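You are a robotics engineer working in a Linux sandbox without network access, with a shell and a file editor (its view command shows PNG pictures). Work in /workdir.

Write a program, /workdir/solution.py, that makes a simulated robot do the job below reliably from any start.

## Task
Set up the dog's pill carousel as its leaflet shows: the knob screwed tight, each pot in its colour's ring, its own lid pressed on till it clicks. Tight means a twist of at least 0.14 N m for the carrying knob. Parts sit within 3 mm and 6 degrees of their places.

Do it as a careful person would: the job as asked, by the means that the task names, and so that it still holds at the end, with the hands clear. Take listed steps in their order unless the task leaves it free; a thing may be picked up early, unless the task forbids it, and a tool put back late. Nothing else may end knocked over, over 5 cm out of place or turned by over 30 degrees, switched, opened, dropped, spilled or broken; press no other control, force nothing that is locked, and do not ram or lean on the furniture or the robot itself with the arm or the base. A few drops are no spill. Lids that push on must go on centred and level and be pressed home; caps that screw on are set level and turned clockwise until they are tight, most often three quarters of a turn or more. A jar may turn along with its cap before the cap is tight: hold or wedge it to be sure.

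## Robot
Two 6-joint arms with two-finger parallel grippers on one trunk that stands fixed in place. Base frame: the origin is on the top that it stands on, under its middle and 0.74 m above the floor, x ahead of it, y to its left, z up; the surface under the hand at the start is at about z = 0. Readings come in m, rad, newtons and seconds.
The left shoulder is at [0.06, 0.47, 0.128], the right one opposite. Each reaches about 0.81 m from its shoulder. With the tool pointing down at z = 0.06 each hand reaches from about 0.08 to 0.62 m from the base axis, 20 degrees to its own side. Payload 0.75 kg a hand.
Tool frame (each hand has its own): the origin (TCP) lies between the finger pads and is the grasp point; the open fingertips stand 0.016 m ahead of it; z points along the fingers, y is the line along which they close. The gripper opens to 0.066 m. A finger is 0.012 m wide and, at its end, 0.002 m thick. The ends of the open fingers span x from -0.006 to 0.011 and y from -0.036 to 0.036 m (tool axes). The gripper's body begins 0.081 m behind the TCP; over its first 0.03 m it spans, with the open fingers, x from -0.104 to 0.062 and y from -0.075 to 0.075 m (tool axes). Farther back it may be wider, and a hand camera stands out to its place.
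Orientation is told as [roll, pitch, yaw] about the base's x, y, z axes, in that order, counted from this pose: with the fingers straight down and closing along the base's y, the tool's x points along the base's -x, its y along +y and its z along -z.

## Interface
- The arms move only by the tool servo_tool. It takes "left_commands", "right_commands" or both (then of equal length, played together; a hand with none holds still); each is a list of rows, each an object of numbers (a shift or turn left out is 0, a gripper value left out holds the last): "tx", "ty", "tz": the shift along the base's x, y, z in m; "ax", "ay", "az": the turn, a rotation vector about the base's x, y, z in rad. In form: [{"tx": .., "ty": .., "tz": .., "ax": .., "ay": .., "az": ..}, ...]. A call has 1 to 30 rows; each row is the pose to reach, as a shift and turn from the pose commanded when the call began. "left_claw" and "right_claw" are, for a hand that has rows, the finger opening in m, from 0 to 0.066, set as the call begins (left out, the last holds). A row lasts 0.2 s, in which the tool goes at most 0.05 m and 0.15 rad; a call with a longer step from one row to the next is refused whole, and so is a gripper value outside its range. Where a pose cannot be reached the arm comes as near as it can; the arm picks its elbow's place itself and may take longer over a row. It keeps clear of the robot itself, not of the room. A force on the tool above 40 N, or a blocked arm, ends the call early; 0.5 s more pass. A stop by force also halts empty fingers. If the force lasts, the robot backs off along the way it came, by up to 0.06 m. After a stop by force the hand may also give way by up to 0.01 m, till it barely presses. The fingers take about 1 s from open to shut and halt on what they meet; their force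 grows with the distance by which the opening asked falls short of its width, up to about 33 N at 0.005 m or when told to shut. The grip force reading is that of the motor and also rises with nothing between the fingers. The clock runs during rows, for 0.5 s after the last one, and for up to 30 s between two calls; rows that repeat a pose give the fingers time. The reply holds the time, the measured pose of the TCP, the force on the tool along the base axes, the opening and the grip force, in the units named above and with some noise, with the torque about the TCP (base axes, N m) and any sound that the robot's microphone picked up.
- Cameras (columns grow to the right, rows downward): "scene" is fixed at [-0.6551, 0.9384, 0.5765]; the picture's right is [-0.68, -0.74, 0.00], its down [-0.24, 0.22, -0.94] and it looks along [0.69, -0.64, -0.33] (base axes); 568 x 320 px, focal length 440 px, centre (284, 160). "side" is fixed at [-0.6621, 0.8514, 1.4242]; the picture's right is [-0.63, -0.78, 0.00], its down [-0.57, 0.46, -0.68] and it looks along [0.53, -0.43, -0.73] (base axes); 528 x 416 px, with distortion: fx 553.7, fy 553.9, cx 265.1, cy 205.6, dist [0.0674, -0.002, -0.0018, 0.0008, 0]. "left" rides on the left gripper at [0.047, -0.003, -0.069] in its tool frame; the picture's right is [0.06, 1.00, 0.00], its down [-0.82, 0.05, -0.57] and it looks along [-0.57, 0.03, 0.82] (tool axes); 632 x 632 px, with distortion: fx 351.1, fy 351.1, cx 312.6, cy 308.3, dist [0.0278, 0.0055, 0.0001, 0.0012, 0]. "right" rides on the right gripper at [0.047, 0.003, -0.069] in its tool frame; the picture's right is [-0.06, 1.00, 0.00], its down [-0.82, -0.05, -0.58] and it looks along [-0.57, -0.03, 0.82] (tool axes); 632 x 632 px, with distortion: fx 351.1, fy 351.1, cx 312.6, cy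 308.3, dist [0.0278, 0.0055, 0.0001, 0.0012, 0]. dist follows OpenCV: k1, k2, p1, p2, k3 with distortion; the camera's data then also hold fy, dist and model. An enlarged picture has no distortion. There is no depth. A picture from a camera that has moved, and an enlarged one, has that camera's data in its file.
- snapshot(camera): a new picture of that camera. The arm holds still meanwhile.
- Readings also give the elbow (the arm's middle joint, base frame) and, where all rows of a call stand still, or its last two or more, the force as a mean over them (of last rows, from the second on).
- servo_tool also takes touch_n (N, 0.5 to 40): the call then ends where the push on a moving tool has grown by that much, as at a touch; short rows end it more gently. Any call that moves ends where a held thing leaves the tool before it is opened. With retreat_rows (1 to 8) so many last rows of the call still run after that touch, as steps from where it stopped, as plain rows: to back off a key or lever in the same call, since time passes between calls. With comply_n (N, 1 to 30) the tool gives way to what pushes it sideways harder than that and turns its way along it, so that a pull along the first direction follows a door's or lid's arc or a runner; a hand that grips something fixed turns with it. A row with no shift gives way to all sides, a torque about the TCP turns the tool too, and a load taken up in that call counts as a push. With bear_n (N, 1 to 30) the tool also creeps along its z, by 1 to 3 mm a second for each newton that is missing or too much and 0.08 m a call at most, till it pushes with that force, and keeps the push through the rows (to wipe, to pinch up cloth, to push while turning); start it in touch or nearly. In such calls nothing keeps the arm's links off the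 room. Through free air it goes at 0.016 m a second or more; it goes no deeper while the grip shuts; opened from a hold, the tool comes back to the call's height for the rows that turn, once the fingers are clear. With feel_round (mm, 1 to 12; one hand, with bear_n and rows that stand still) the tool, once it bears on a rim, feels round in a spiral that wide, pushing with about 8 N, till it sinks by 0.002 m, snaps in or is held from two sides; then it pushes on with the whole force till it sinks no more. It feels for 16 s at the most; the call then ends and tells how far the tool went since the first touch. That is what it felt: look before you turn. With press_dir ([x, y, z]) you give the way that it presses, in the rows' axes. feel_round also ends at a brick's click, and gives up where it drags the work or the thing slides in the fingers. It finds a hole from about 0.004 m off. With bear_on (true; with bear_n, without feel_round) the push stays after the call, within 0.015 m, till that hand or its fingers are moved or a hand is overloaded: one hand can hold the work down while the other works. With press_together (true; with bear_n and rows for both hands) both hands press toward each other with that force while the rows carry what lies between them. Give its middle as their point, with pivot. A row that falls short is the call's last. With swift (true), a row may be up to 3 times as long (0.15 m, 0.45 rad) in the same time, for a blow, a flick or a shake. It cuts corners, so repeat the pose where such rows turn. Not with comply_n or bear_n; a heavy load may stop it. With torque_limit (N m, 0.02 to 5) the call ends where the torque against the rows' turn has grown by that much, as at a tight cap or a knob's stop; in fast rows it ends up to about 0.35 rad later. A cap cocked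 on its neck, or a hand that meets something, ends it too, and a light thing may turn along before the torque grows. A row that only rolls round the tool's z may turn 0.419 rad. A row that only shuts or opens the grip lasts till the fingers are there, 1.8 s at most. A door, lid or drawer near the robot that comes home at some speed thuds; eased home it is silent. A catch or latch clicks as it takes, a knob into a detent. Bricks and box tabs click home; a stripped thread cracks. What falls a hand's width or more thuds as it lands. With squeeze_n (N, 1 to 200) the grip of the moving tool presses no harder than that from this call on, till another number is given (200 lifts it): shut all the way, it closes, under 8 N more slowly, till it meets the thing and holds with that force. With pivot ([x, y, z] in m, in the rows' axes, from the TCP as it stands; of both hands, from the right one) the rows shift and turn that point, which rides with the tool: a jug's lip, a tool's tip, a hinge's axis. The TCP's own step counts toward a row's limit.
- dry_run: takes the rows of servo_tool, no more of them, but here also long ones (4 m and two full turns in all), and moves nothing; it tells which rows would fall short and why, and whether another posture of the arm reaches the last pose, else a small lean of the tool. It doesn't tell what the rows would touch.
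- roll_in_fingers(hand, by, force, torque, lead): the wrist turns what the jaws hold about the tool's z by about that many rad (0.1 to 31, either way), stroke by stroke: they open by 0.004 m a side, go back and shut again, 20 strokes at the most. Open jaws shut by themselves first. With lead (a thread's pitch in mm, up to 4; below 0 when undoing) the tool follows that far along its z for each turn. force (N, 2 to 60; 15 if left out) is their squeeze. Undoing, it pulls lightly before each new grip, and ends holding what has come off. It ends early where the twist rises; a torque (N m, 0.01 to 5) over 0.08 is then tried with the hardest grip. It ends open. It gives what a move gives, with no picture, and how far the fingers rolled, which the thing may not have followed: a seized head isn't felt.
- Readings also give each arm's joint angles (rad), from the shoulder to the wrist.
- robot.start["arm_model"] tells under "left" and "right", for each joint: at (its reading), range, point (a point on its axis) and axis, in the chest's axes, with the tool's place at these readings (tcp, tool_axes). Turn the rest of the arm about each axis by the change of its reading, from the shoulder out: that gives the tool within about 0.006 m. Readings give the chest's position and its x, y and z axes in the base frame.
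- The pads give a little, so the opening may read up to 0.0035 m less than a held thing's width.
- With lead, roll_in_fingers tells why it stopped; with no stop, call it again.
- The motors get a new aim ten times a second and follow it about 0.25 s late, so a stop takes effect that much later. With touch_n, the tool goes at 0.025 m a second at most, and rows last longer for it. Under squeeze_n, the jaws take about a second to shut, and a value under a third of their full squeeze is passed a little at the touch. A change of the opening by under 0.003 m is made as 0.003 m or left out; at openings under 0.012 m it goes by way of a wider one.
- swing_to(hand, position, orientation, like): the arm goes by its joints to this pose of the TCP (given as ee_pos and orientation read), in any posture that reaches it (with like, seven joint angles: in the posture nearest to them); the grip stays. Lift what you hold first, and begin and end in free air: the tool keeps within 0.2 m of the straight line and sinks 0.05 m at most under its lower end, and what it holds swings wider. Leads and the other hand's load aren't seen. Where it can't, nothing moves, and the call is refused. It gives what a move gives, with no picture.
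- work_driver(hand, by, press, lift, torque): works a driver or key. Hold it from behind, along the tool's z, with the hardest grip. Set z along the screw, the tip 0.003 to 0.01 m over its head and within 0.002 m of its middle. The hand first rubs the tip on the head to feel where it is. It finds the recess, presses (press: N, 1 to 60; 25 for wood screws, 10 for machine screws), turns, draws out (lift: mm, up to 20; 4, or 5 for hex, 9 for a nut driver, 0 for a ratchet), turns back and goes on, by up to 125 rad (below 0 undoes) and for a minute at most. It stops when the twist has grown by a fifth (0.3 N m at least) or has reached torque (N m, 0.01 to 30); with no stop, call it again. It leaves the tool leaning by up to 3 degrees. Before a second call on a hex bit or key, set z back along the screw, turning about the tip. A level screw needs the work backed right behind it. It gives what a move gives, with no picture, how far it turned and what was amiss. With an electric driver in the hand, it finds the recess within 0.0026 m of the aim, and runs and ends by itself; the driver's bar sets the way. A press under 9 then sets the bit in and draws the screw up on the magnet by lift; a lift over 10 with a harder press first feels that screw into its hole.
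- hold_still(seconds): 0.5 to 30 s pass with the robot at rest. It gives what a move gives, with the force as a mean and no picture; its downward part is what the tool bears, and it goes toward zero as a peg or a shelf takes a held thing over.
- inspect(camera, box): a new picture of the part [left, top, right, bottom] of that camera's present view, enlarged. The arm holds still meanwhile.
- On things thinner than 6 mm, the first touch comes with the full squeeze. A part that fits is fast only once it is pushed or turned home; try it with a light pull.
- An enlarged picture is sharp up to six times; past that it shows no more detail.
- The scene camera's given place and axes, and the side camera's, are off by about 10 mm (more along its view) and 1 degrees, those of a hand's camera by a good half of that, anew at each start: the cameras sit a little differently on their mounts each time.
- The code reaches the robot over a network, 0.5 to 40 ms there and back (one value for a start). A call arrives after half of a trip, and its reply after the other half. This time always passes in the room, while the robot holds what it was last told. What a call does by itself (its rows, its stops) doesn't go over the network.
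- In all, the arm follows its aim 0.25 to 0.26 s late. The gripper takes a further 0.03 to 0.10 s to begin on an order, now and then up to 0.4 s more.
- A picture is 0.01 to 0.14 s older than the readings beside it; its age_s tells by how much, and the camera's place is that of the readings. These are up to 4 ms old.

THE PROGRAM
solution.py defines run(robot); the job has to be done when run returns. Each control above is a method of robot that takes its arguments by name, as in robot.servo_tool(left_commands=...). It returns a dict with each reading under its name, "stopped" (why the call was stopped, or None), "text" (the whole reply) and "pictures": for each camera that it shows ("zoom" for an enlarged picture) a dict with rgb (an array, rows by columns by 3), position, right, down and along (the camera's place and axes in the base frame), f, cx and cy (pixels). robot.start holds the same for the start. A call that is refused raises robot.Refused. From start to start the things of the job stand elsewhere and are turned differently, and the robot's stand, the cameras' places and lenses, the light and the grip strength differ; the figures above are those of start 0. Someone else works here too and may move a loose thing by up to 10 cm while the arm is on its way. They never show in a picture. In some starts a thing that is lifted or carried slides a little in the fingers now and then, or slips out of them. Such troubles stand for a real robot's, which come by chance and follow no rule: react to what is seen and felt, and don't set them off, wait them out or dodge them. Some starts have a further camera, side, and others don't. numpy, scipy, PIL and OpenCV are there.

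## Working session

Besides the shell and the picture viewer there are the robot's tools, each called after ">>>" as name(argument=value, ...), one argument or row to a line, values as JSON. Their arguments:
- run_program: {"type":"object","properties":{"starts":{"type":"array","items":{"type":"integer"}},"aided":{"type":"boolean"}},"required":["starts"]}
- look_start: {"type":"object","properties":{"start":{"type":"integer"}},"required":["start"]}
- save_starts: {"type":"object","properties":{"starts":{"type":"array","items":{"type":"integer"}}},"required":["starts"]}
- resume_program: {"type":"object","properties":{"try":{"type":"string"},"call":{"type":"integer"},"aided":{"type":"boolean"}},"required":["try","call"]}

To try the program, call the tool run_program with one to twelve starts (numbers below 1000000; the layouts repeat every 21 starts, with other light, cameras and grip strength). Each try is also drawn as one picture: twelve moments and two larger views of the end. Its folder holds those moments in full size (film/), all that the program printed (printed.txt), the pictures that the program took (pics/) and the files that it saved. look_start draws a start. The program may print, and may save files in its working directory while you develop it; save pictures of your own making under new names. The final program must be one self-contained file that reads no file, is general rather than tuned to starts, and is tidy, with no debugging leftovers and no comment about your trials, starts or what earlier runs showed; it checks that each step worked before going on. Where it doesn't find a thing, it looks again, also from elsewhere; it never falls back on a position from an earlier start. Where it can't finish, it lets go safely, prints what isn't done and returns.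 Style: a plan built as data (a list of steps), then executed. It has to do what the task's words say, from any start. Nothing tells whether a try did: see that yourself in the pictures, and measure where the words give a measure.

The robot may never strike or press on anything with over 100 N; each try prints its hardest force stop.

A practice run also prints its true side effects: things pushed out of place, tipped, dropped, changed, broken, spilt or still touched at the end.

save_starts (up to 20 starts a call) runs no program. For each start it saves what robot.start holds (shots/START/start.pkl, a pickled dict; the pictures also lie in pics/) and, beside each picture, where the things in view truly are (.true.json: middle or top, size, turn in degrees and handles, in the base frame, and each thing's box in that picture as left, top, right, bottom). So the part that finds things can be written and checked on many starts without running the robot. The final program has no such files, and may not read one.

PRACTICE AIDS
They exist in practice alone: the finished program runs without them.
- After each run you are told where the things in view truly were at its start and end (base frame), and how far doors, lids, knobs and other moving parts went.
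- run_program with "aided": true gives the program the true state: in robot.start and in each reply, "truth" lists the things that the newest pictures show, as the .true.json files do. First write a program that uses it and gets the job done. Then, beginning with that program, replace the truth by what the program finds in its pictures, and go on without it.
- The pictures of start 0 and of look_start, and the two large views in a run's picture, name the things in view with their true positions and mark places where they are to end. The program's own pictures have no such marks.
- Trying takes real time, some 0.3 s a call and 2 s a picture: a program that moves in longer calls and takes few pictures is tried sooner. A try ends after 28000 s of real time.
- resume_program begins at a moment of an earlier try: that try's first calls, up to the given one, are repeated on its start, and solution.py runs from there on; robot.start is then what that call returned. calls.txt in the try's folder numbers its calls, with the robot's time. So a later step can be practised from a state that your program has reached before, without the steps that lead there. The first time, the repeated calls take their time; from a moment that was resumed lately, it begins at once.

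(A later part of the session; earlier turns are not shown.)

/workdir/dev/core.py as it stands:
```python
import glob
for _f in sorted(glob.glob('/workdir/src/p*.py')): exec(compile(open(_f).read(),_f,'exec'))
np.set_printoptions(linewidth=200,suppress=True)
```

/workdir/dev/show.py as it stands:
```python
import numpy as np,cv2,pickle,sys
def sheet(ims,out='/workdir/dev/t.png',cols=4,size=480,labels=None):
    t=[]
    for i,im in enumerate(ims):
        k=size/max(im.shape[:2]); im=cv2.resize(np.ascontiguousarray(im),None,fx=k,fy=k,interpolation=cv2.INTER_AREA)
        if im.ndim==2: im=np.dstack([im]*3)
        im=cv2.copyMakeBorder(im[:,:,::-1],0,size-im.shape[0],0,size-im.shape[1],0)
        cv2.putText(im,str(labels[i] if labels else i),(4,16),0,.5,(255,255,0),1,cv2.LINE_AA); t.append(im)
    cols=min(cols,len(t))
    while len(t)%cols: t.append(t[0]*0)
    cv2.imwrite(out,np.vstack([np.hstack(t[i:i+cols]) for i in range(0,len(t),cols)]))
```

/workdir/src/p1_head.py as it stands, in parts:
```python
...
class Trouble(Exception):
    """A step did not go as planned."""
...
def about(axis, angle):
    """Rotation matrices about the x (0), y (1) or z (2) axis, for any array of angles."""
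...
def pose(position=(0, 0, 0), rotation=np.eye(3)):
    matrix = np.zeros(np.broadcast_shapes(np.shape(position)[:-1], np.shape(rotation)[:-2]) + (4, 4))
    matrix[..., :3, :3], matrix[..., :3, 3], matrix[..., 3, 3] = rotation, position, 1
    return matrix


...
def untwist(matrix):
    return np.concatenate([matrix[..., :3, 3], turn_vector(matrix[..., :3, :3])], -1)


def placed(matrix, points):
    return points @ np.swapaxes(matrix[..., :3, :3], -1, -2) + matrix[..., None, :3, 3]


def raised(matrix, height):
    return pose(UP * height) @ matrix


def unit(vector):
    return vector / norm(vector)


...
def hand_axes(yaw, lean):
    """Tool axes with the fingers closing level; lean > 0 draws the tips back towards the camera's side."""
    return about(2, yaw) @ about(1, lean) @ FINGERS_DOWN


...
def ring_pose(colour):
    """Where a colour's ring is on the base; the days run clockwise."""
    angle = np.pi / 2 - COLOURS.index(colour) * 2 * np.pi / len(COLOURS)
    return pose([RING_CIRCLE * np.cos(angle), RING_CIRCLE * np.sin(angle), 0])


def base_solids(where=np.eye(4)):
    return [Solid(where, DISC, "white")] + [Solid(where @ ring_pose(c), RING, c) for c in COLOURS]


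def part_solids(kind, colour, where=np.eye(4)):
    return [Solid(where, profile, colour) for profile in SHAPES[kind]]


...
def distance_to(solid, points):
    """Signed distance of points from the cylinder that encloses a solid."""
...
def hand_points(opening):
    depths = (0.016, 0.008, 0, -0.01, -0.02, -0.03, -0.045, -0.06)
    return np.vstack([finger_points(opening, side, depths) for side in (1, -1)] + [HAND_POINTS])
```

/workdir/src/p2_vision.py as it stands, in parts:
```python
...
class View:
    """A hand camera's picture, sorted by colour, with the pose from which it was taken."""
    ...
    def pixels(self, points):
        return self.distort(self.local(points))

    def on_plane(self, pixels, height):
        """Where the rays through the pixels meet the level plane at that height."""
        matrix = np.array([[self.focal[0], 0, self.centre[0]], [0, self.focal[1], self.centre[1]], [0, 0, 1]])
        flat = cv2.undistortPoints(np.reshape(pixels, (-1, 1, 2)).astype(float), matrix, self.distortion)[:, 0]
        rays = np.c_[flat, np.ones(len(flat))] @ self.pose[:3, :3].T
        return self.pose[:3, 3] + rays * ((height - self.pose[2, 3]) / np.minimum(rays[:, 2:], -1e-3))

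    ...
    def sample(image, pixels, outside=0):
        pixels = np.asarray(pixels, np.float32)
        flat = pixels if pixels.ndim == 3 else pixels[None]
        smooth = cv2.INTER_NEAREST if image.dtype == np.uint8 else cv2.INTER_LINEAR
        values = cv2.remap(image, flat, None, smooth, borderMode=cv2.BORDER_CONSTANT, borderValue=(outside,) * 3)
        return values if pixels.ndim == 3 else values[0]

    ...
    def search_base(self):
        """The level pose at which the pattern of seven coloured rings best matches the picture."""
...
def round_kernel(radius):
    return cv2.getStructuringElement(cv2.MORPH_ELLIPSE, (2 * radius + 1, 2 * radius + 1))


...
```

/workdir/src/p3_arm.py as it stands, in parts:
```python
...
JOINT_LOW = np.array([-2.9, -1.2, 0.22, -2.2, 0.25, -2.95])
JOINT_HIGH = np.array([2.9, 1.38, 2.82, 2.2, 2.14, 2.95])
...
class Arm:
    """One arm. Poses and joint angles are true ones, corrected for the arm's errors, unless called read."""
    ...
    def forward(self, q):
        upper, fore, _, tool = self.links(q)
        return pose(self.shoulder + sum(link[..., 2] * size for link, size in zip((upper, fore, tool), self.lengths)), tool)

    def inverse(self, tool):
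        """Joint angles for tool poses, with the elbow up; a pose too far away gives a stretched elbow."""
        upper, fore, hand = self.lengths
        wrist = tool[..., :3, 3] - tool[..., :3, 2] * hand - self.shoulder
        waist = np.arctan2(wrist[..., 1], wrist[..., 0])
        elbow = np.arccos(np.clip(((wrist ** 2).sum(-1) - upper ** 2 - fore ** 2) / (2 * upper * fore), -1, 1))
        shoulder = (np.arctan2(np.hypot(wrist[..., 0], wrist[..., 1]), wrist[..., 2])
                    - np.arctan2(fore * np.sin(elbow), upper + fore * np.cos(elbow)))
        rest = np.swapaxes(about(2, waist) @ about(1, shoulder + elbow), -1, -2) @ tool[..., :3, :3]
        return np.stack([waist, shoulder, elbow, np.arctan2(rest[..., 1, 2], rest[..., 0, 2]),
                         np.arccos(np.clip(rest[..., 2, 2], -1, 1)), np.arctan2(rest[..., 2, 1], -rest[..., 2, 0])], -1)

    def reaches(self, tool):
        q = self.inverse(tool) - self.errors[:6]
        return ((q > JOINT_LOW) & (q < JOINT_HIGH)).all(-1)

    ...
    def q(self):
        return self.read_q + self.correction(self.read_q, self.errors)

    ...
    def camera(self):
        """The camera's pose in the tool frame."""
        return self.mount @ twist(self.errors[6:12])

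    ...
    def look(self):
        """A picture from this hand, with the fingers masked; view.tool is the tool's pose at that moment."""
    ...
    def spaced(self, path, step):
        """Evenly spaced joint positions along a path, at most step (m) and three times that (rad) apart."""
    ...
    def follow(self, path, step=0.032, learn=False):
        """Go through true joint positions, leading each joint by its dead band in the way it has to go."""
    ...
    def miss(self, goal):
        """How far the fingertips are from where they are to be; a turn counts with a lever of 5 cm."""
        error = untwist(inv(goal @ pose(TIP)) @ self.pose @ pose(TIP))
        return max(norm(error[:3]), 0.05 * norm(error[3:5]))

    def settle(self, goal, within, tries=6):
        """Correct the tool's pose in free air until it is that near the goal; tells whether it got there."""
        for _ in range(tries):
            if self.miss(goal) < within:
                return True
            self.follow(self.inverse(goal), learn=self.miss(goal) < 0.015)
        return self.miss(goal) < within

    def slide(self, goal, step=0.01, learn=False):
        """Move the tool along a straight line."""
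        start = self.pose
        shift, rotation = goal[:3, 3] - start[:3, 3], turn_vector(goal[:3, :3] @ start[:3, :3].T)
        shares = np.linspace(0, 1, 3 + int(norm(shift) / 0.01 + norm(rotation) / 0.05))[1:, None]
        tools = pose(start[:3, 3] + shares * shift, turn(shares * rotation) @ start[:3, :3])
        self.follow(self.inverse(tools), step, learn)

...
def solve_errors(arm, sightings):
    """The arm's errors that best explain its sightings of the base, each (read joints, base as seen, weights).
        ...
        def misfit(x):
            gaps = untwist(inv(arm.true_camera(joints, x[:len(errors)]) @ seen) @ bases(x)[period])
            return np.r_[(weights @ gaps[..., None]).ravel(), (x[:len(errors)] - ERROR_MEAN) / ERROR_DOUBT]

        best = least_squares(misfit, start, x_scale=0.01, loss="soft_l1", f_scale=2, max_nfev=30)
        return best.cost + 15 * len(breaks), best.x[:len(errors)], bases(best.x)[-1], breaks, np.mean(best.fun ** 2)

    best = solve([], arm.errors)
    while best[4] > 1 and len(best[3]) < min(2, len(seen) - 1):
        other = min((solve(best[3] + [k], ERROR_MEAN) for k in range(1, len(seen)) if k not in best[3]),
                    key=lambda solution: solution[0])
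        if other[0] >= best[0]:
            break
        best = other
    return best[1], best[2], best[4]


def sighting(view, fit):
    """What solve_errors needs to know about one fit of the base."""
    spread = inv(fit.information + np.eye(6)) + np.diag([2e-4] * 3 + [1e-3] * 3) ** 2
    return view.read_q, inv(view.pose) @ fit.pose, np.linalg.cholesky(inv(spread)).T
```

View /workdir/start0/pics/000_scene.png

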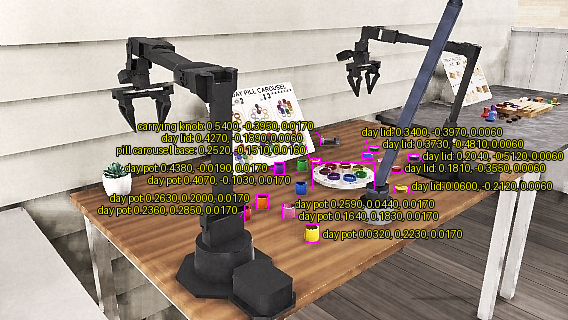

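View /workdir/start0/pics/000_right.png

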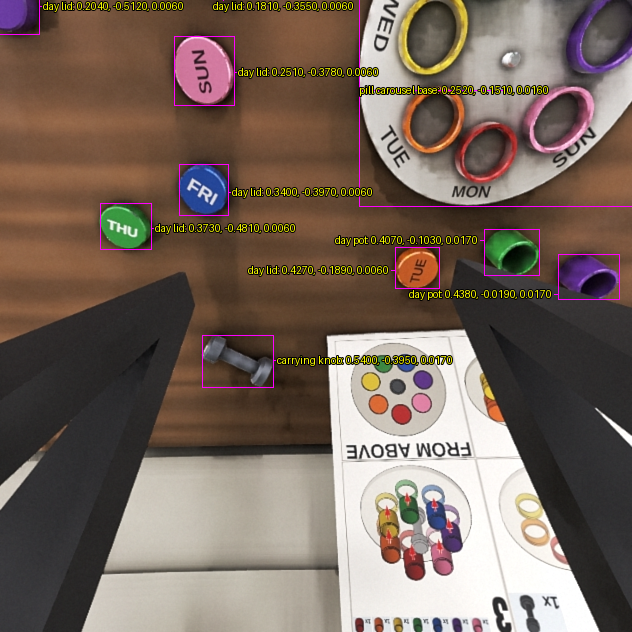

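View /workdir/dev/layouts.png

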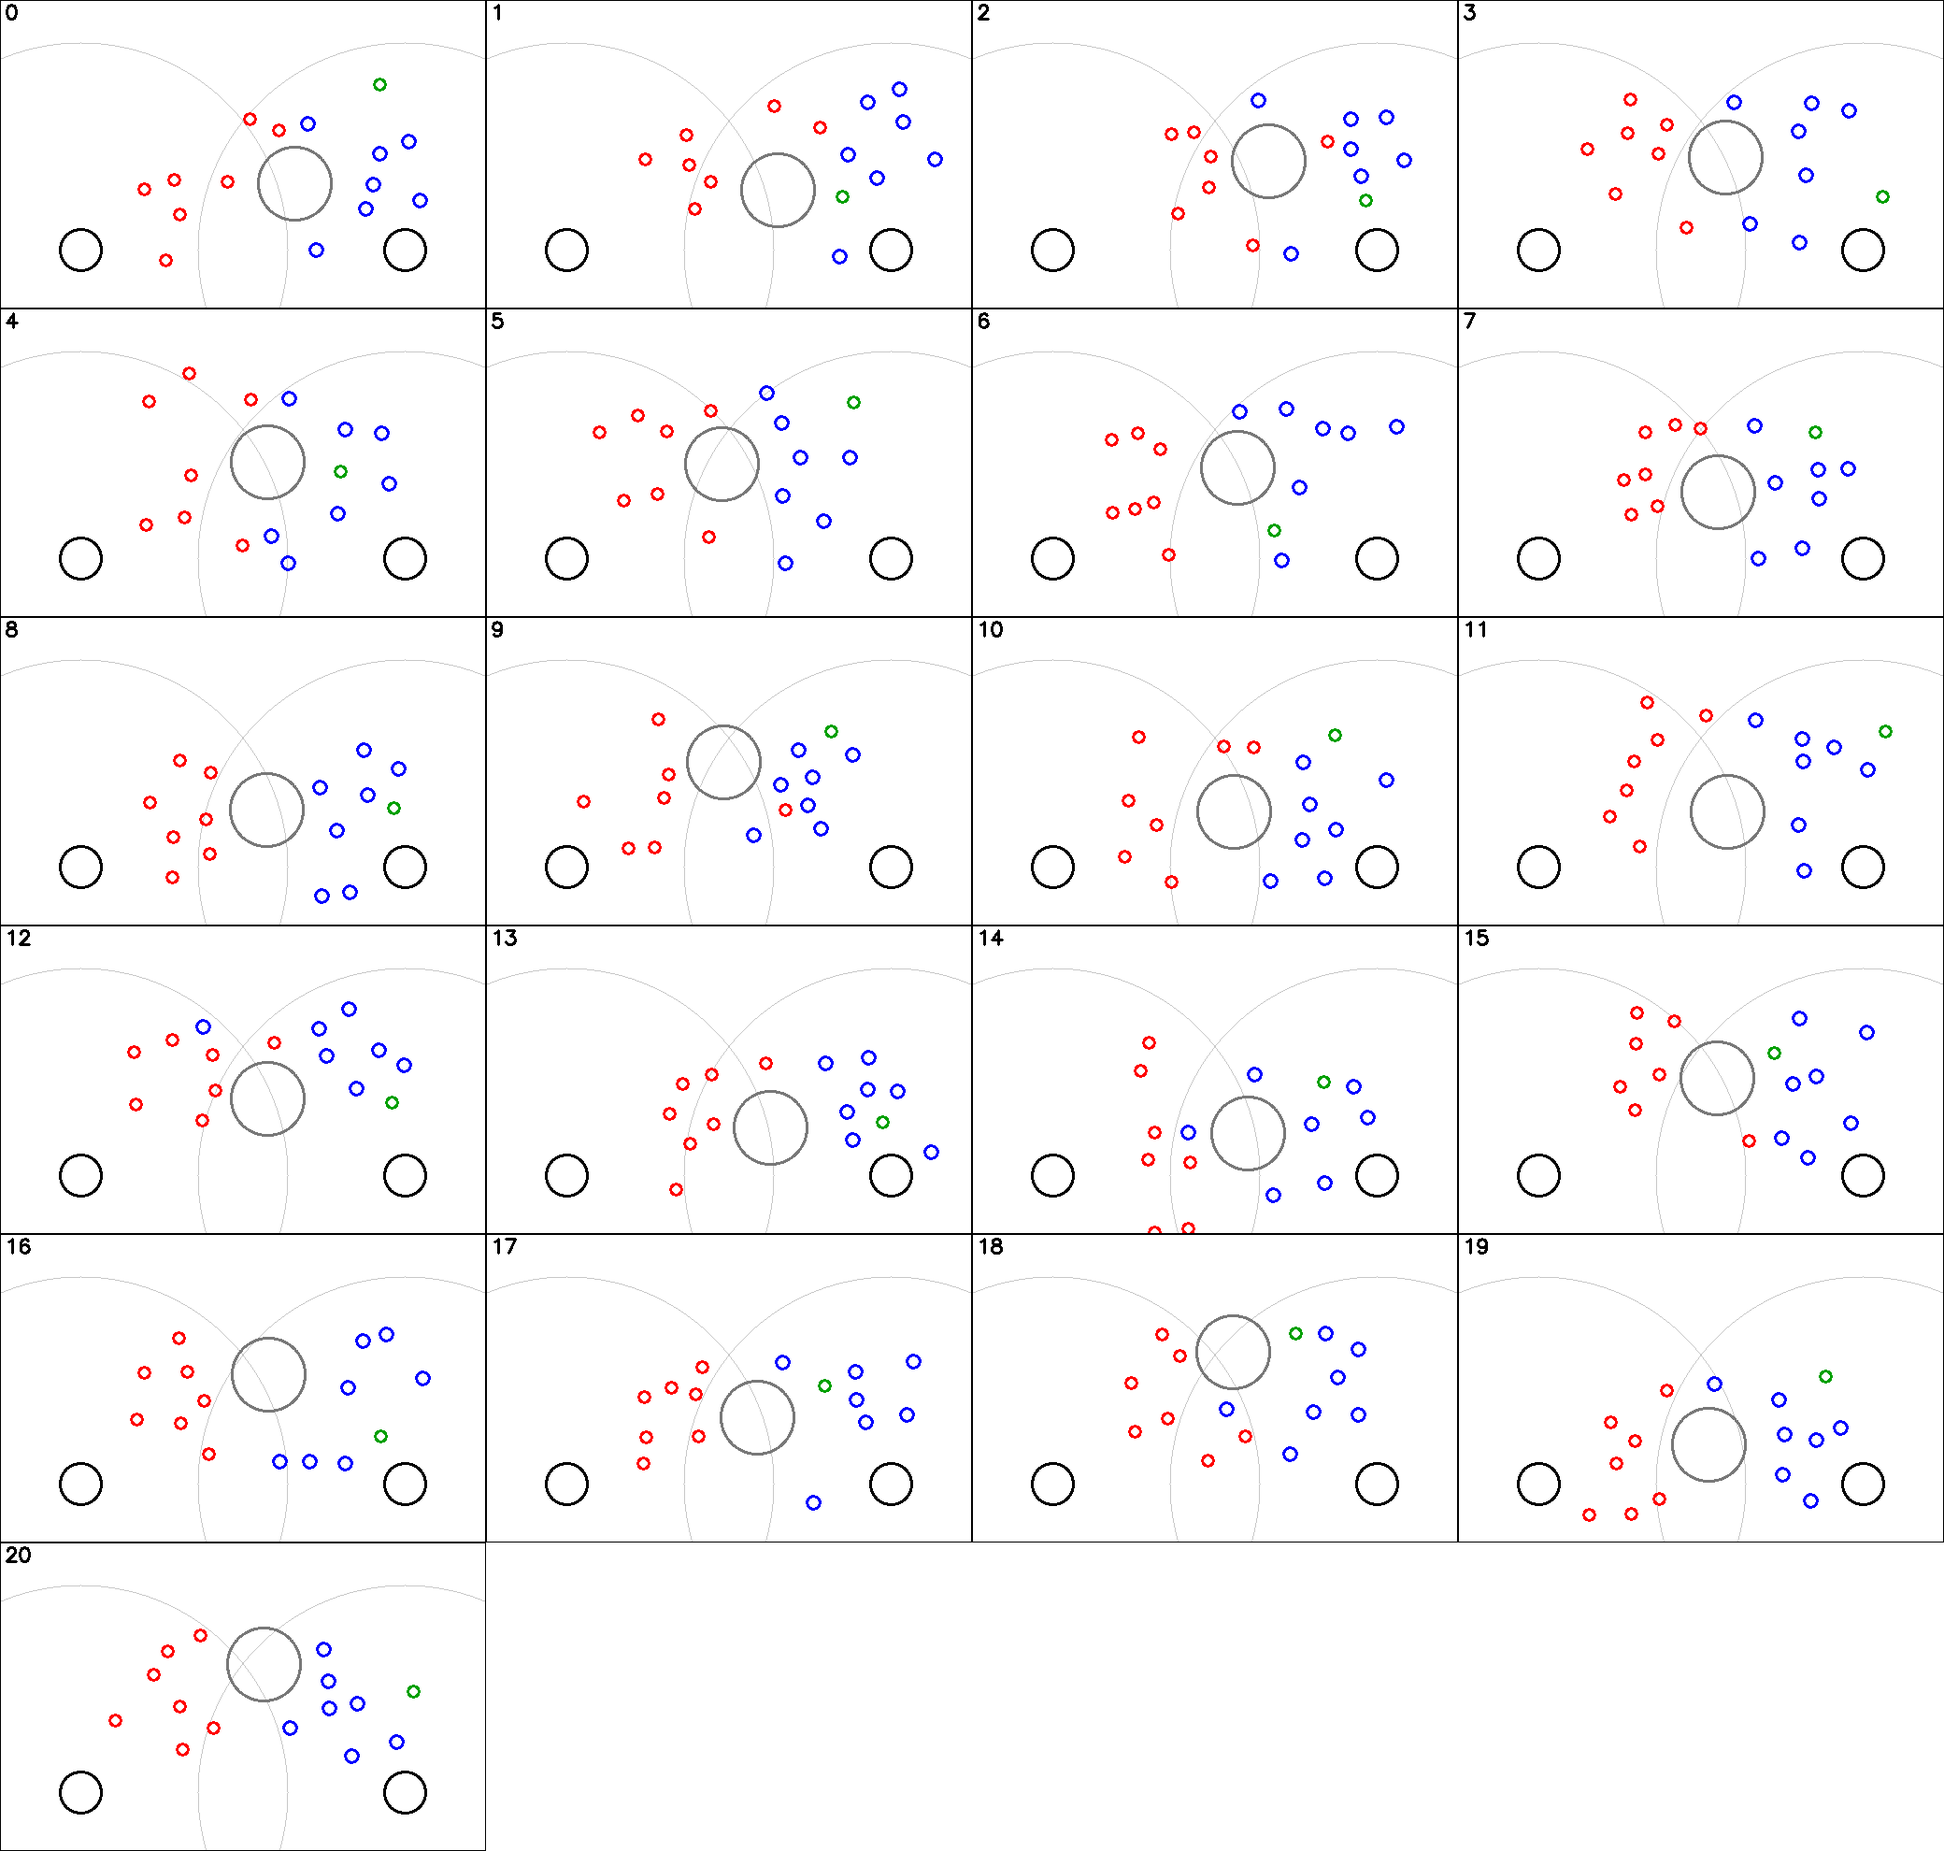

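```bash
cd /workdir; cat solution.py; cat dev/layouts.py; python -c "
import json;d=json.load(open('shots/0/pics/000_scene.true.json'));print(json.dumps(d)[:3000])"
```

```text
import sys; sys.path.insert(0,'/workdir/dev')
from lib0 import *
from kin0 import *
def run(robot):
    out=open('out.txt','w'); rec=[]
    log=[]; np.set_printoptions(linewidth=200,suppress=True)
    Arm(robot,'left',log).go([.3,.45,.25],ori())
    A=Arm(robot,'right',log); cp=A.p; cR=A.R; t=[0]
    def rep(tag):
        qc=ik('right',cp,cR); q=canon('right',A.q)
        ex={k:v for k,v in A.last.items() if k not in robot.start and 'mean' not in k and 'allow' not in k}
        print(f'{tag:10s}',((A.p-cp)*1000).round(1),((q-qc)*1000).round(0).astype(int),A.last['right_contact_force'],ex or '',file=out)
        rec.append((tag,cp,cR,qc,q,A.last))
    def mv(d,w=(0,0,0),tag='',**kw):
        nonlocal cp,cR
        A.rel(d,w,**kw); cp=cp+d; cR=rv(w)@cR; rep(tag or ','.join('%d'%round(x*1000) for x in d))
    def hold(s):
        A.last=robot.hold_still(seconds=s); rep('hold%g'%s)
    rep('start'); hold(1)
    mv(np.array([.27,-.1,.13])-cp,lg(ori(1.05)@cR.T),'go'); hold(.5); hold(3)
    for d in([0,.002,0],)*3+([0,-.002,0],)*5: mv(d)
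    for d in([0,0,-.002],)*5+([0,0,.002],)*6: mv(d)
    for d in([.002,0,0],)*3+([-.002,0,0],)*4: mv(d)
    mv([0,0,.04]); mv([0,0,-.04]); hold(1); mv([0,0,-.04],step=.005); mv([0,0,.04],step=.005);mv([0,0,-.04],step=.01,hold=5); mv([0,0,.04],step=.01,hold=5)
    # decaying joint-space shake
    for rep_ in range(3):
      for amp in(.02,.012):
        mv([0,0,.02]); mv([0,0,-.02]); qc=ik('right',cp,cR); rows=[]
        for k in range(12):
            p,R=fk('right',qc+(-1)**k*amp*(1-k/11)*np.array([1,1,-1,1,1,1])); rows.append(dict(zip(('tx','ty','tz','ax','ay','az'),map(float,np.r_[p-cp,lg(R@cR.T)]))))
        A.last=robot.servo_tool(right_commands=rows); rep('shake%g'%amp)
      mv([.03,-.04,0])
    pickle.dump(rec,open('rec.pkl','wb')); out.close()
import json,pickle,glob,numpy as np,cv2
tiles=[]
for s in range(21):
    d=pickle.load(open(f'shots/{s}/start.pkl','rb'))
    th={}
    for f in glob.glob(f'shots/{s}/pics/*.true.json'):
        for t in json.load(open(f))['things']:
            th[(t['name'],tuple(t['centre']))]=t
    im=np.full((330,520,3),255,np.uint8)
    def P(x,y): return (int(260-y*370),int(290-x*370))
    for sy in(.47,-.47): cv2.circle(im,P(.06,sy),22,(0,0,0),2); cv2.circle(im,P(.06,sy),int(.6*370),(200,200,200),1)
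    for t in th.values():
        c={'pill carousel base':(120,120,120),'day pot':(0,0,255),'day lid':(255,0,0),'carrying knob':(0,160,0)}.get(t['name'],(0,200,200))
        cv2.circle(im,P(*t['centre'][:2]),int(t['size'][0]*185),c,2 )
    cv2.putText(im,str(s),(5,20),0,.7,(0,0,0),2)
    cv2.rectangle(im,(0,0),(519,329),(0,0,0),1)
    tiles.append(im)
    print(s,list(d['pictures']),len(th),d['left_ee_pos'],d['right_ee_pos'],[ (t['name'][:9],t['centre'],t['size'],t['yaw'],t['tilt']) for t in th.values() if t['name'] not in('day pot','day lid')], set((t['name'],tuple(t['size']),t['tilt']) for t in th.values() if t['name'] in('day pot','day lid')))
tiles+= [np.full((330,520,3),255,np.uint8)]*3
cv2.imwrite('dev/layouts.png',np.vstack([np.hstack(tiles[i*4:i*4+4]) for i in range(6)]))
{"time_s": 0.0, "things": [{"name": "pill carousel base", "centre": [0.252, -0.151, 0.016], "size": [0.212, 0.212, 0.032], "yaw": -93.0, "tilt": 0, "foot_top_z": [0.0, 0.032], "box": [312, 162, 374, 189]}, {"name": "day pot", "centre": [0.236, 0.285, 0.017], "size": [0.036, 0.036, 0.034], "yaw": 14.0, "tilt": 0, "foot_top_z": [0.0, 0.034], "box": [244, 205, 251, 221]}, {"name": "day pot", "centre": [0.263, 0.2, 0.017], "size": [0.036, 0.036, 0.034], "yaw": -167.0, "tilt": 0, "foot_top_z": [0.0, 0.034], "box": [256, 194, 268, 209]}, {"name": "day pot", "centre": [0.032, 0.223, 0.017], "size": [0.036, 0.036, 0.034], "yaw": 60.0, "tilt": 0, "foot_top_z": [0.0, 0.034], "box": [305, 224, 319, 242]}, {"name": "day pot", "centre": [0.407, -0.103, 0.017], "size": [0.036, 0.036, 0.034], "yaw": -164.0, "tilt": 0, "foot_top_z": [0.0, 0.034], "box": [297, 159, 307, 171]}, {"name": "day pot", "centre": [0.259, 0.044, 0.017], "size": [0.036, 0.036, 0.034], "yaw": 150.0, "tilt": 0, "foot_top_z": [0.0, 0.034],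 "box": [295, 181, 307, 195]}, {"name": "day pot", "centre": [0.438, -0.019, 0.017], "size": [0.036, 0.036, 0.034], "yaw": -23.0, "tilt": 0, "foot_top_z": [0.0, 0.034], "box": [274, 162, 284, 174]}, {"name": "day pot", "centre": [0.164, 0.183, 0.017], "size": [0.036, 0.036, 0.034], "yaw": 11.0, "tilt": 0, "foot_top_z": [0.0, 0.034], "box": [282, 203, 295, 219]}, {"name": "day lid", "centre": [0.181, -0.355, 0.006], "size": [0.042, 0.042, 0.012], "yaw": 73.0, "tilt": 0, "foot_top_z": [0.0, 0.013], "box": [391, 165, 401, 172]}, {"name": "day lid", "centre": [0.427, -0.189, 0.006], "size": [0.042, 0.042, 0.012], "yaw": 170.0, "tilt": 0, "foot_top_z": [0.0, 0.013], "box": [309, 158, 320, 165]}, {"name": "day lid", "centre": [0.06, -0.212, 0.006], "size": [0.042, 0.042, 0.012], "yaw": -166.0, "tilt": 0, "foot_top_z": [0.0, 0.013], "box": [394, 185, 408, 193]}, {"name": "day lid", "centre": [0.373, -0.481, 0.006], "size": [0.042, 0.042, 0.012], "yaw": 68.0, "tilt": 0, "foot_top_z": [0.0, 0.013], "box": [368, 146, 379, 152]}, {"name": "day lid", "centre": [0.34, -0.397, 0.006], "size": [0.042, 0.042, 0.012], "yaw": 53.0, "tilt": 0, "foot_top_z": [0.0, 0.013], "box": [362, 152, 373, 158]}, {"name": "day lid", "centre": [0.204, -0.512, 0.006], "size": [0.042, 0.042, 0.012], "yaw": -53.0, "tilt": 0, "foot_top_z": [0.0, 0.013], "box": [408, 154, 419, 161]}, {"name": "day lid", "centre": [0.251, -0.378, 0.006], "size": [0.042, 0.042, 0.012], "yaw": -178.0, "tilt": 0, "foot_top_z": [0.0, 0.013]}, {"name": "carrying knob", "centre": [0.54, -0.395, 0.017], "size": [0.036, 0.036, 0.079], "yaw": -124.0, "tilt": 92, "foot_top_z": [-0.002, 0.036], "box": [320, 137, 339, 145]}]}
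```

```bash
cd /workdir; python - <<'E'
import sys; sys.path.insert(0,'dev')
from show import *
import pickle
ims=[]
for s in (3,9,14,18):
    d=pickle.load(open(f'shots/{s}/start.pkl','rb')); print(s,list(d['pictures']), d['arm_model']['right']['range'] if s==3 else '')
    for c in ('side','scene'):
        if c in d['pictures']: ims.append(d['pictures'][c]['rgb']); break
sheet(ims,cols=2,size=700)
E
```

```text
3 ['scene', 'right', 'left', 'side'] [[-3.05433, 3.05433], [-1.81514, 1.22173], [0.0, 0.0], [0.03491, 3.10669], [-3.05433, 3.05433], [-1.8326, 2.19911], [-3.05433, 3.05433]]
9 ['scene', 'right', 'left', 'side'] 
14 ['scene', 'right', 'left', 'side'] 
18 ['scene', 'right', 'left', 'side'] 
```

View /workdir/dev/t.png

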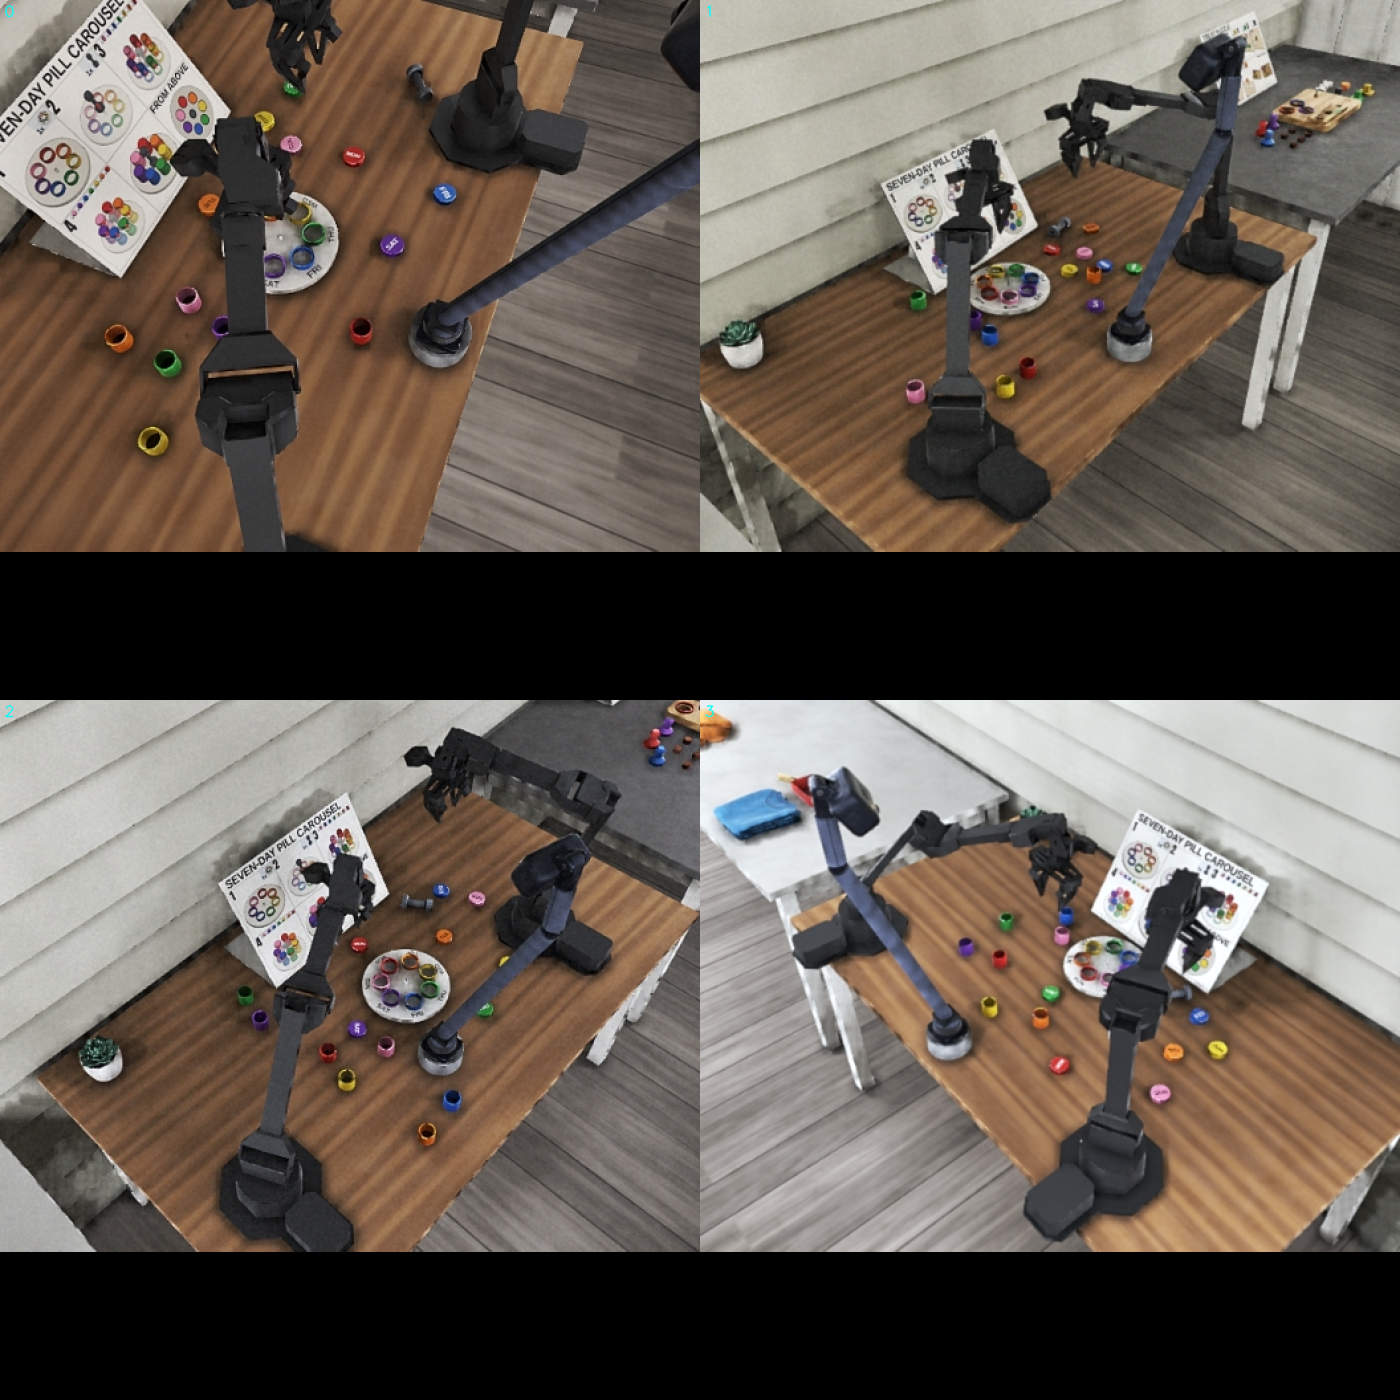

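```bash
cd /workdir; cat > /tmp/a.py <<'E'
import sys; sys.path.insert(0,'/workdir/dev')
from core import *
import pickle
# triangulate the post from the montage: rays intersected with the plane y=0
for s,pts,off in((9,[(1130,345),(1140,300),(1222,135)],(700,0)),(14,[(441,1055),(447,1022),(556,935)],(0,700)),(18,[(949,1040),(945,1015),(843,878)],(700,700))):
    d=pickle.load(open(f'/workdir/shots/{s}/start.pkl','rb')); p=d['pictures']['side']; v=View(p); k=max(p['rgb'].shape[:2])/700
    px=(np.array(pts)-off)*k; g=v.on_plane(px,0); o=v.pose[:3,3]; r=g-o; print(s,(o+r*(-o[1]/r[:,1:2])).round(3).tolist())
E
python /tmp/a.py
```

```text
9 [[0.0, 0.0, -0.002], [-0.017, 0.0, 0.134], [-0.153, 0.0, 0.558]]
14 [[-0.037, 0.0, 0.049], [-0.037, 0.0, 0.181], [-0.194, 0.0, 0.585]]
18 [[-0.005, -0.0, -0.003], [-0.005, -0.0, 0.083], [-0.157, -0.0, 0.537]]
```

```bash
cd /workdir; python - <<'E'
import re
p='src/p3_arm.py'; s=open(p).read()
s=s.replace('''        elbow = np.arccos(np.clip(((wrist ** 2).sum(-1) - upper ** 2 - fore ** 2) / (2 * upper * fore), -1, 1))
''','''        elbow = np.arccos(np.clip(((wrist ** 2).sum(-1) - upper ** 2 - fore ** 2) / (2 * upper * fore), -1, 0.985))
''')
s=s.replace("while best[4] > 1 and","while best[4] > 3 and")
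open(p,'w').write(s)
E
cat > src/p4_bench.py <<'E'
# ------------------------------------------------------------------------------ the bench

LID_DEPTH = 0.009
MAP_CELL = 0.01
MAP_X, MAP_Y = np.arange(0.0, 0.9, MAP_CELL), np.arange(-0.9, 0.9, MAP_CELL)


@dataclass
class Part:
    kind: str
    colour: str
    pose: np.ndarray = None
    seated: bool = False

    def __str__(self):
        return "the knob" if self.kind == "knob" else f"the {self.colour} {self.kind}"

    def __eq__(self, other):
        return self is other

    @property
    def seat(self):
        """Where it belongs, in the base's frame."""
        if self.kind == "knob":
            return pose(UP * BASE_TOP)
        return raised(ring_pose(self.colour), BASE_TOP + (HEIGHT["pot"] - LID_DEPTH) * (self.kind == "lid"))

    @property
    def middle(self):
        return self.pose[:3, 3] + self.pose[:3, 2] * HEIGHT[self.kind] / 2

    def solids(self, where=np.eye(4)):
        return part_solids(self.kind, self.colour, where)


class Bench:
    """What is known about the table: the base, the parts, the robot's own fixtures and the backdrop."""

    def __init__(self, shoulders):
        self.base = None
        self.parts = {(kind, colour): Part(kind, colour) for kind in ("pot", "lid") for colour in COLOURS}
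        self.parts["knob", "grey"] = Part("knob", "grey")
        self.fixtures = [Solid(pose(), [(0, 0.048), (0.05, 0.048)], None),
                         Solid(pose(rotation=about(1, -0.27)), [(0, 0.036), (0.7, 0.036)], None)]
        for shoulder in shoulders:
            foot = pose(shoulder * [1, 1, 0])
            self.fixtures += [Solid(foot, [(0, 0.105), (0.02, 0.105)], None), Solid(foot, [(0, 0.065), (0.16, 0.065)], None)]
        self.bare = np.zeros((len(MAP_Y), len(MAP_X)), np.uint8)
        self.backdrop = np.full(len(MAP_Y), 0.4)

    def move_base(self, where):
        self.base = where
        for part in self.parts.values():
            if part.seated:
                part.pose = where @ part.seat

    def solids(self, without=()):
        found = [s for part in self.parts.values() if part.pose is not None and part not in without
                 for s in part.solids(part.pose)]
        return found + (base_solids(self.base) if self.base is not None else [])

    def map_table(self, view):
        """Note where bare table is seen. The backdrop (leaflet, wall) begins where it ends, row by row."""
        cells = np.stack(np.meshgrid(MAP_X, MAP_Y, [0.0]), -1)[:, :, 0]
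        clear = cv2.morphologyEx(view.masks["table"], cv2.MORPH_OPEN, round_kernel(4))
        self.bare |= view.sample(clear, view.pixels(cells)) & (norm(cells - view.pose[:3, 3], axis=2) < 0.7)
        self.bare |= distance_to(Solid(self.base, DISC, None), cells) < 0.02
        hidden = cv2.morphologyEx(1 - self.bare, cv2.MORPH_OPEN, round_kernel(4)) & (MAP_X > 0.4)
        self.backdrop = MAP_X[hidden.argmax(1)]

    def clearance(self, tools, points, without=()):
        """For each tool pose, the least distance of these points of the hand from anything on the table."""
        points = placed(tools, points)
        gap = np.full(points.shape[:-1], 1.0)
        low, high = points.reshape(-1, 3).min(0) - 0.17, points.reshape(-1, 3).max(0) + 0.17
        for solid in self.solids(without) + self.fixtures:
            if (solid.pose[:2, 3] > low[:2]).all() and (solid.pose[:2, 3] < high[:2]).all():
                gap = np.minimum(gap, distance_to(solid, points))
        nearest = np.min([np.roll(self.backdrop, k) for k in range(-2, 3)], 0)
        room = np.interp(points[..., 1], MAP_Y, nearest) - points[..., 0]
        room = np.where(room > 0.03, room, np.minimum(room + 0.35 * points[..., 2], 0.03 + room / 10))
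        return np.minimum(gap, room).min(-1)
E
cat > src/p5_job.py <<'E'
# ------------------------------------------------------------------------------ getting about

YAWS = np.arange(-np.pi, np.pi, np.pi / 18)
BASE_DOUBT = [0.02] * 3 + [0.1] * 3


class Robot:
    """Both arms at the bench: moving clear of things, and looking for them."""

    def __init__(self, robot):
        self.arms = [Arm(robot, side) for side in ("left", "right")]
        self.bench = Bench([arm.shoulder for arm in self.arms])

    def other(self, arm):
        return self.arms[arm is self.arms[0]]

    def room(self, arm, tools, points=None, without=()):
        """Clearance of the hand from things and from the table, at each tool pose."""
        points = hand_points(arm.opening) if points is None else points
        return np.minimum(self.bench.clearance(tools, points, without), placed(tools, points)[..., 2].min(-1))

    def travel(self, arm, goal):
        """Take the hand to a pose, over the lowest arc that keeps clear of everything."""
        ends = np.array([arm.pose, goal])
        at_ends = self.room(arm, ends)
        options = []
        for height in (0, 0.08, 0.11, 0.14, 0.18, 0.23, 0.3):
            tops = arm.inverse(np.array([raised(end, max(height - end[2, 3], 0)) for end in ends]))
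            path = arm.spaced(np.array([arm.q, *np.clip(tops, JOINT_LOW, JOINT_HIGH), arm.inverse(goal)]), 0.015)
            tools = arm.forward(path)
            away = norm((tools[:, None] - ends)[..., :2, 3], axis=2)
            wanted = np.minimum((at_ends - 0.002 + 0.3 * away).min(1), 0.025)
            options.append(((self.room(arm, tools) - wanted).min(), path))
            if options[-1][0] >= 0:
                break
        spare, path = max(options, key=lambda option: option[0])
        if spare < -0.015:
            raise Trouble(f"the {arm.side} arm has no clear way")
        arm.follow(path[1:])

    def park(self, arm):
        """Lift the hand and swing it aside, out of the other arm's way."""
        goal = pose(arm.shoulder * [1, 1, 0] + [0.25, 0, 0.24], hand_axes(0, 0))
        if arm.miss(goal) > 0.04:
            self.travel(arm, goal)

    def viewpoints(self, arm, target, distances, leans, room):
        """Clear tool poses within reach, from which the target shows between the fingers."""
        ray = arm.camera[:3, :3] @ unit([0, -0.3, 1])
        yaw, lean, distance = (grid.ravel() for grid in np.meshgrid(YAWS[::2], leans, distances))
        axes = hand_axes(yaw, lean)
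        tools = pose(target - (axes @ (arm.camera[:3, 3] + distance[:, None] * ray)[..., None])[..., 0], axes)
        tools = tools[arm.reaches(tools) & ((axes @ ray)[:, 2] < -0.6) & (tools[:, 2, 3] > room + 0.03)]
        return tools[self.room(arm, tools) > min(room, 0.025)] if len(tools) else tools

    def sweep(self, arm):
        """Pictures from high up that cover the arm's side of the table."""
        for azimuth, radius, height, lean in ((-0.3, 0.2, 0.27, 0.3), (0.35, 0.3, 0.3, 0.1), (0.95, 0.36, 0.28, 0.1),
                                              (0.8, 0.22, 0.27, 0.3), (1.6, 0.24, 0.27, 0.3)):
            axes = about(2, azimuth * arm.inward)
            self.travel(arm, pose(arm.shoulder * [1, 1, 0] + axes @ [radius, 0, height], axes @ hand_axes(0, lean)))
            yield arm.look()

    def spot_base(self, view):
        """Fit the base wherever it shows in the picture."""
        guess = view.search_base()
        fit = None if guess is None else view.fit(base_solids(), guess, BASE_DOUBT, 0.02)
        return fit if fit and fit.support > 0.35 and fit.count > 150 else None

    def calibrate(self, arm):
        """Look at the base from many postures, and solve for the arm's errors."""
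        self.park(self.other(arm))
        sightings = []

        def note(view):
            fit = self.spot_base(view)
            if fit:
                sightings.append(sighting(view, fit))
                arm.errors, base, misfit = solve_errors(arm, sightings)
                self.bench.move_base(base)
                self.bench.map_table(view)
                log('calib', arm.side, round(fit.support, 2), round(misfit, 2), base[:2, 3].round(4), arm.q.round(2))
            return fit

        for _ in range(16):
            if not sightings:
                if not (note(arm.look()) or any(map(note, self.sweep(arm)))):
                    raise Trouble("the base is not to be seen")
            tools = self.viewpoints(arm, self.bench.base[:3, 3], (0.19, 0.25, 0.33), np.arange(-0.6, 0.9, 0.2), 0.06)
            joints = arm.inverse(tools) * [1, 1, 1, 1, 1, 0.4]
            used = np.array([q for q, _, _ in sightings]) * [1, 1, 1, 1, 1, 0.4]
            self.travel(arm, tools[norm(joints[:, None] - used, axis=2).min(1).argmax()])
            if not note(arm.look()):
                any(map(note, self.sweep(arm)))
            if len(sightings) >= 9:
                arm.calibrated = True
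                return
        raise Trouble(f"the {arm.side} arm could not be calibrated")
E
cat > dev/core.py <<'E'
import glob,pickle,time,os
_log=[None]
def log(*a):
    if os.path.basename(os.getcwd()) in('dev','workdir'): print(*a); return
    if _log[0] is None: _log[0]=open('out.txt','w')
    print(*a,file=_log[0],flush=True)
for _f in sorted(glob.glob('/workdir/src/p*.py')): exec(compile(open(_f).read(),_f,'exec'))
np.set_printoptions(linewidth=200,suppress=True)
E
cat > solution.py <<'E'
import sys; sys.path.insert(0,'/workdir/dev')
from core import *
def run(robot):
    R=Robot(robot); L,A=R.arms
    for arm in R.arms: R.calibrate(arm); log(np.degrees(arm.errors[:6]).round(2),(arm.errors[6:9]*1000).round(1))
    pics=[]
    for arm in R.arms:
        R.park(R.other(arm))
        for v in R.sweep(arm): R.bench.map_table(v); pics.append((arm.side,v))
    R.park(L)
    pickle.dump(([a.errors for a in R.arms],R.bench,[(s,v.pose,v.read_q) for s,v in pics]),open('state.pkl','wb'))
    rng=np.random.default_rng(0)
    for k in range(6):
        az=rng.uniform(0,1.2); g=pose(A.shoulder*[1,1,0]+about(2,az)@[rng.uniform(.2,.53),0,.1],hand_axes(az+rng.uniform(-2,2),0))
        if R.room(A,g[None])[0]<.02: continue
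        R.travel(A,g); ms=[A.miss(g)]
        for j in range(5):
            if ms[-1]<.0003: break
            A.settle(g,.0003,1); ms.append(A.miss(g))
        log('settle',(np.array(ms)*1000).round(2),(A.band*1000).round(1))
        g=raised(g,-.03); A.slide(g); log('  slide',(untwist(inv(g)@A.pose)*1000).round(1)); A.settle(g,.0003,1);  log('  settle',(untwist(inv(g)@A.pose)*1000).round(1))
        g=raised(g,-.01); A.slide(g); log('  slide',(untwist(inv(g)@A.pose)*1000).round(1))
        A.reply=robot.hold_still(seconds=3); log('  hold',(untwist(inv(g)@A.pose)*1000).round(1))
E
```

```text
(no output)
```

>>> run_program(
  starts=[0,18],
)

```text
start 0: the program ran to its end; ended at 289 s after 135 calls; force stops 0; side effects: none; picture: runs/008_start0/film.png
truly, at the start (base frame, m): pill carousel base middle [0.252, -0.151, 0.016], turned -93.0 degrees; day pot middle [0.236, 0.285, 0.017], turned 14.0 degrees; day pot middle [0.263, 0.2, 0.017], turned -167.0 degrees; day pot middle [0.032, 0.223, 0.017], turned 60.0 degrees; day pot middle [0.407, -0.103, 0.017], turned -164.0 degrees; day pot middle [0.259, 0.044, 0.017], turned 150.0 degrees; day pot middle [0.438, -0.019, 0.017], turned -23.0 degrees; day pot middle [0.164, 0.183, 0.017], turned 11.0 degrees; day lid middle [0.181, -0.355, 0.006], turned 73.0 degrees; day lid middle [0.427, -0.189, 0.006], turned 170.0 degrees; day lid middle [0.06, -0.212, 0.006], turned -166.0 degrees; day lid middle [0.373, -0.481, 0.006], turned 68.0 degrees; day lid middle [0.34, -0.397, 0.006], turned 53.0 degrees; day lid middle [0.204, -0.512, 0.006], turned -53.0 degrees; day lid middle [0.251, -0.378, 0.006], turned -178.0 degrees; carrying knob middle [0.54, -0.395, 0.017], turned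 -124.0 degrees
truly, at the end (base frame, m): pill carousel base middle [0.252, -0.151, 0.016], turned -93.0 degrees; day pot middle [0.236, 0.285, 0.017], turned 14.0 degrees; day pot middle [0.263, 0.2, 0.017], turned -167.0 degrees; day pot middle [0.032, 0.223, 0.017], turned 60.0 degrees; day pot middle [0.407, -0.103, 0.017], turned -164.0 degrees; day pot middle [0.259, 0.044, 0.017], turned 150.0 degrees; day pot middle [0.438, -0.019, 0.017], turned -23.0 degrees; day pot middle [0.164, 0.183, 0.017], turned 11.0 degrees; day lid middle [0.181, -0.355, 0.006], turned 73.0 degrees; day lid middle [0.427, -0.189, 0.006], turned 170.0 degrees; day lid middle [0.06, -0.212, 0.006], turned -166.0 degrees; day lid middle [0.373, -0.481, 0.006], turned 68.0 degrees; day lid middle [0.34, -0.397, 0.006], turned 53.0 degrees; day lid middle [0.204, -0.512, 0.006], turned -53.0 degrees; day lid middle [0.251, -0.378, 0.006], turned -178.0 degrees; carrying knob middle [0.54, -0.395, 0.017], turned -124.0 degrees

start 18: the program ran to its end; ended at 285 s after 139 calls; force stops 0; side effects: none; picture: runs/008_start18/film.png
truly, at the start (base frame, m): pill carousel base middle [0.443, -0.054, 0.016], turned 91.0 degrees; day pot middle [0.249, 0.136, 0.017], turned -116.0 degrees; day pot middle [0.2, -0.087, 0.017], turned 15.0 degrees; day pot middle [0.129, 0.019, 0.017], turned 69.0 degrees; day pot middle [0.354, 0.241, 0.017], turned 22.0 degrees; day pot middle [0.493, 0.154, 0.017], turned 161.0 degrees; day pot middle [0.212, 0.23, 0.017], turned 172.0 degrees; day pot middle [0.431, 0.101, 0.017], turned 168.0 degrees; day lid middle [0.146, -0.217, 0.006], turned -166.0 degrees; day lid middle [0.369, -0.355, 0.006], turned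 140.0 degrees; day lid middle [0.451, -0.414, 0.006], turned 90.0 degrees; day lid middle [0.276, -0.033, 0.006], turned -66.0 degrees; day lid middle [0.497, -0.319, 0.006], turned -6.0 degrees; day lid middle [0.269, -0.286, 0.006], turned 83.0 degrees; day lid middle [0.262, -0.415, 0.006], turned -31.0 degrees; carrying knob middle [0.496, -0.235, 0.017], turned 149.0 degrees
truly, at the end (base frame, m): pill carousel base middle [0.443, -0.054, 0.016], turned 91.0 degrees; day pot middle [0.249, 0.136, 0.017], turned -116.0 degrees; day pot middle [0.2, -0.087, 0.017], turned 15.0 degrees; day pot middle [0.129, 0.019, 0.017], turned 69.0 degrees; day pot middle [0.354, 0.241, 0.017], turned 22.0 degrees; day pot middle [0.493, 0.154, 0.017], turned 161.0 degrees; day pot middle [0.212, 0.23, 0.017], turned 172.0 degrees; day pot middle [0.431, 0.101, 0.017], turned 168.0 degrees; day lid middle [0.146, -0.217, 0.006], turned -166.0 degrees; day lid middle [0.369, -0.355, 0.006], turned 140.0 degrees; day lid middle [0.451, -0.414, 0.006], turned 90.0 degrees; day lid middle [0.276, -0.033, 0.006], turned -66.0 degrees; day lid middle [0.497, -0.319, 0.006], turned -6.0 degrees; day lid middle [0.269, -0.286, 0.006], turned 83.0 degrees; day lid middle [0.262, -0.415, 0.006], turned -31.0 degrees; carrying knob middle [0.496, -0.235, 0.017], turned 149.0 degrees
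```

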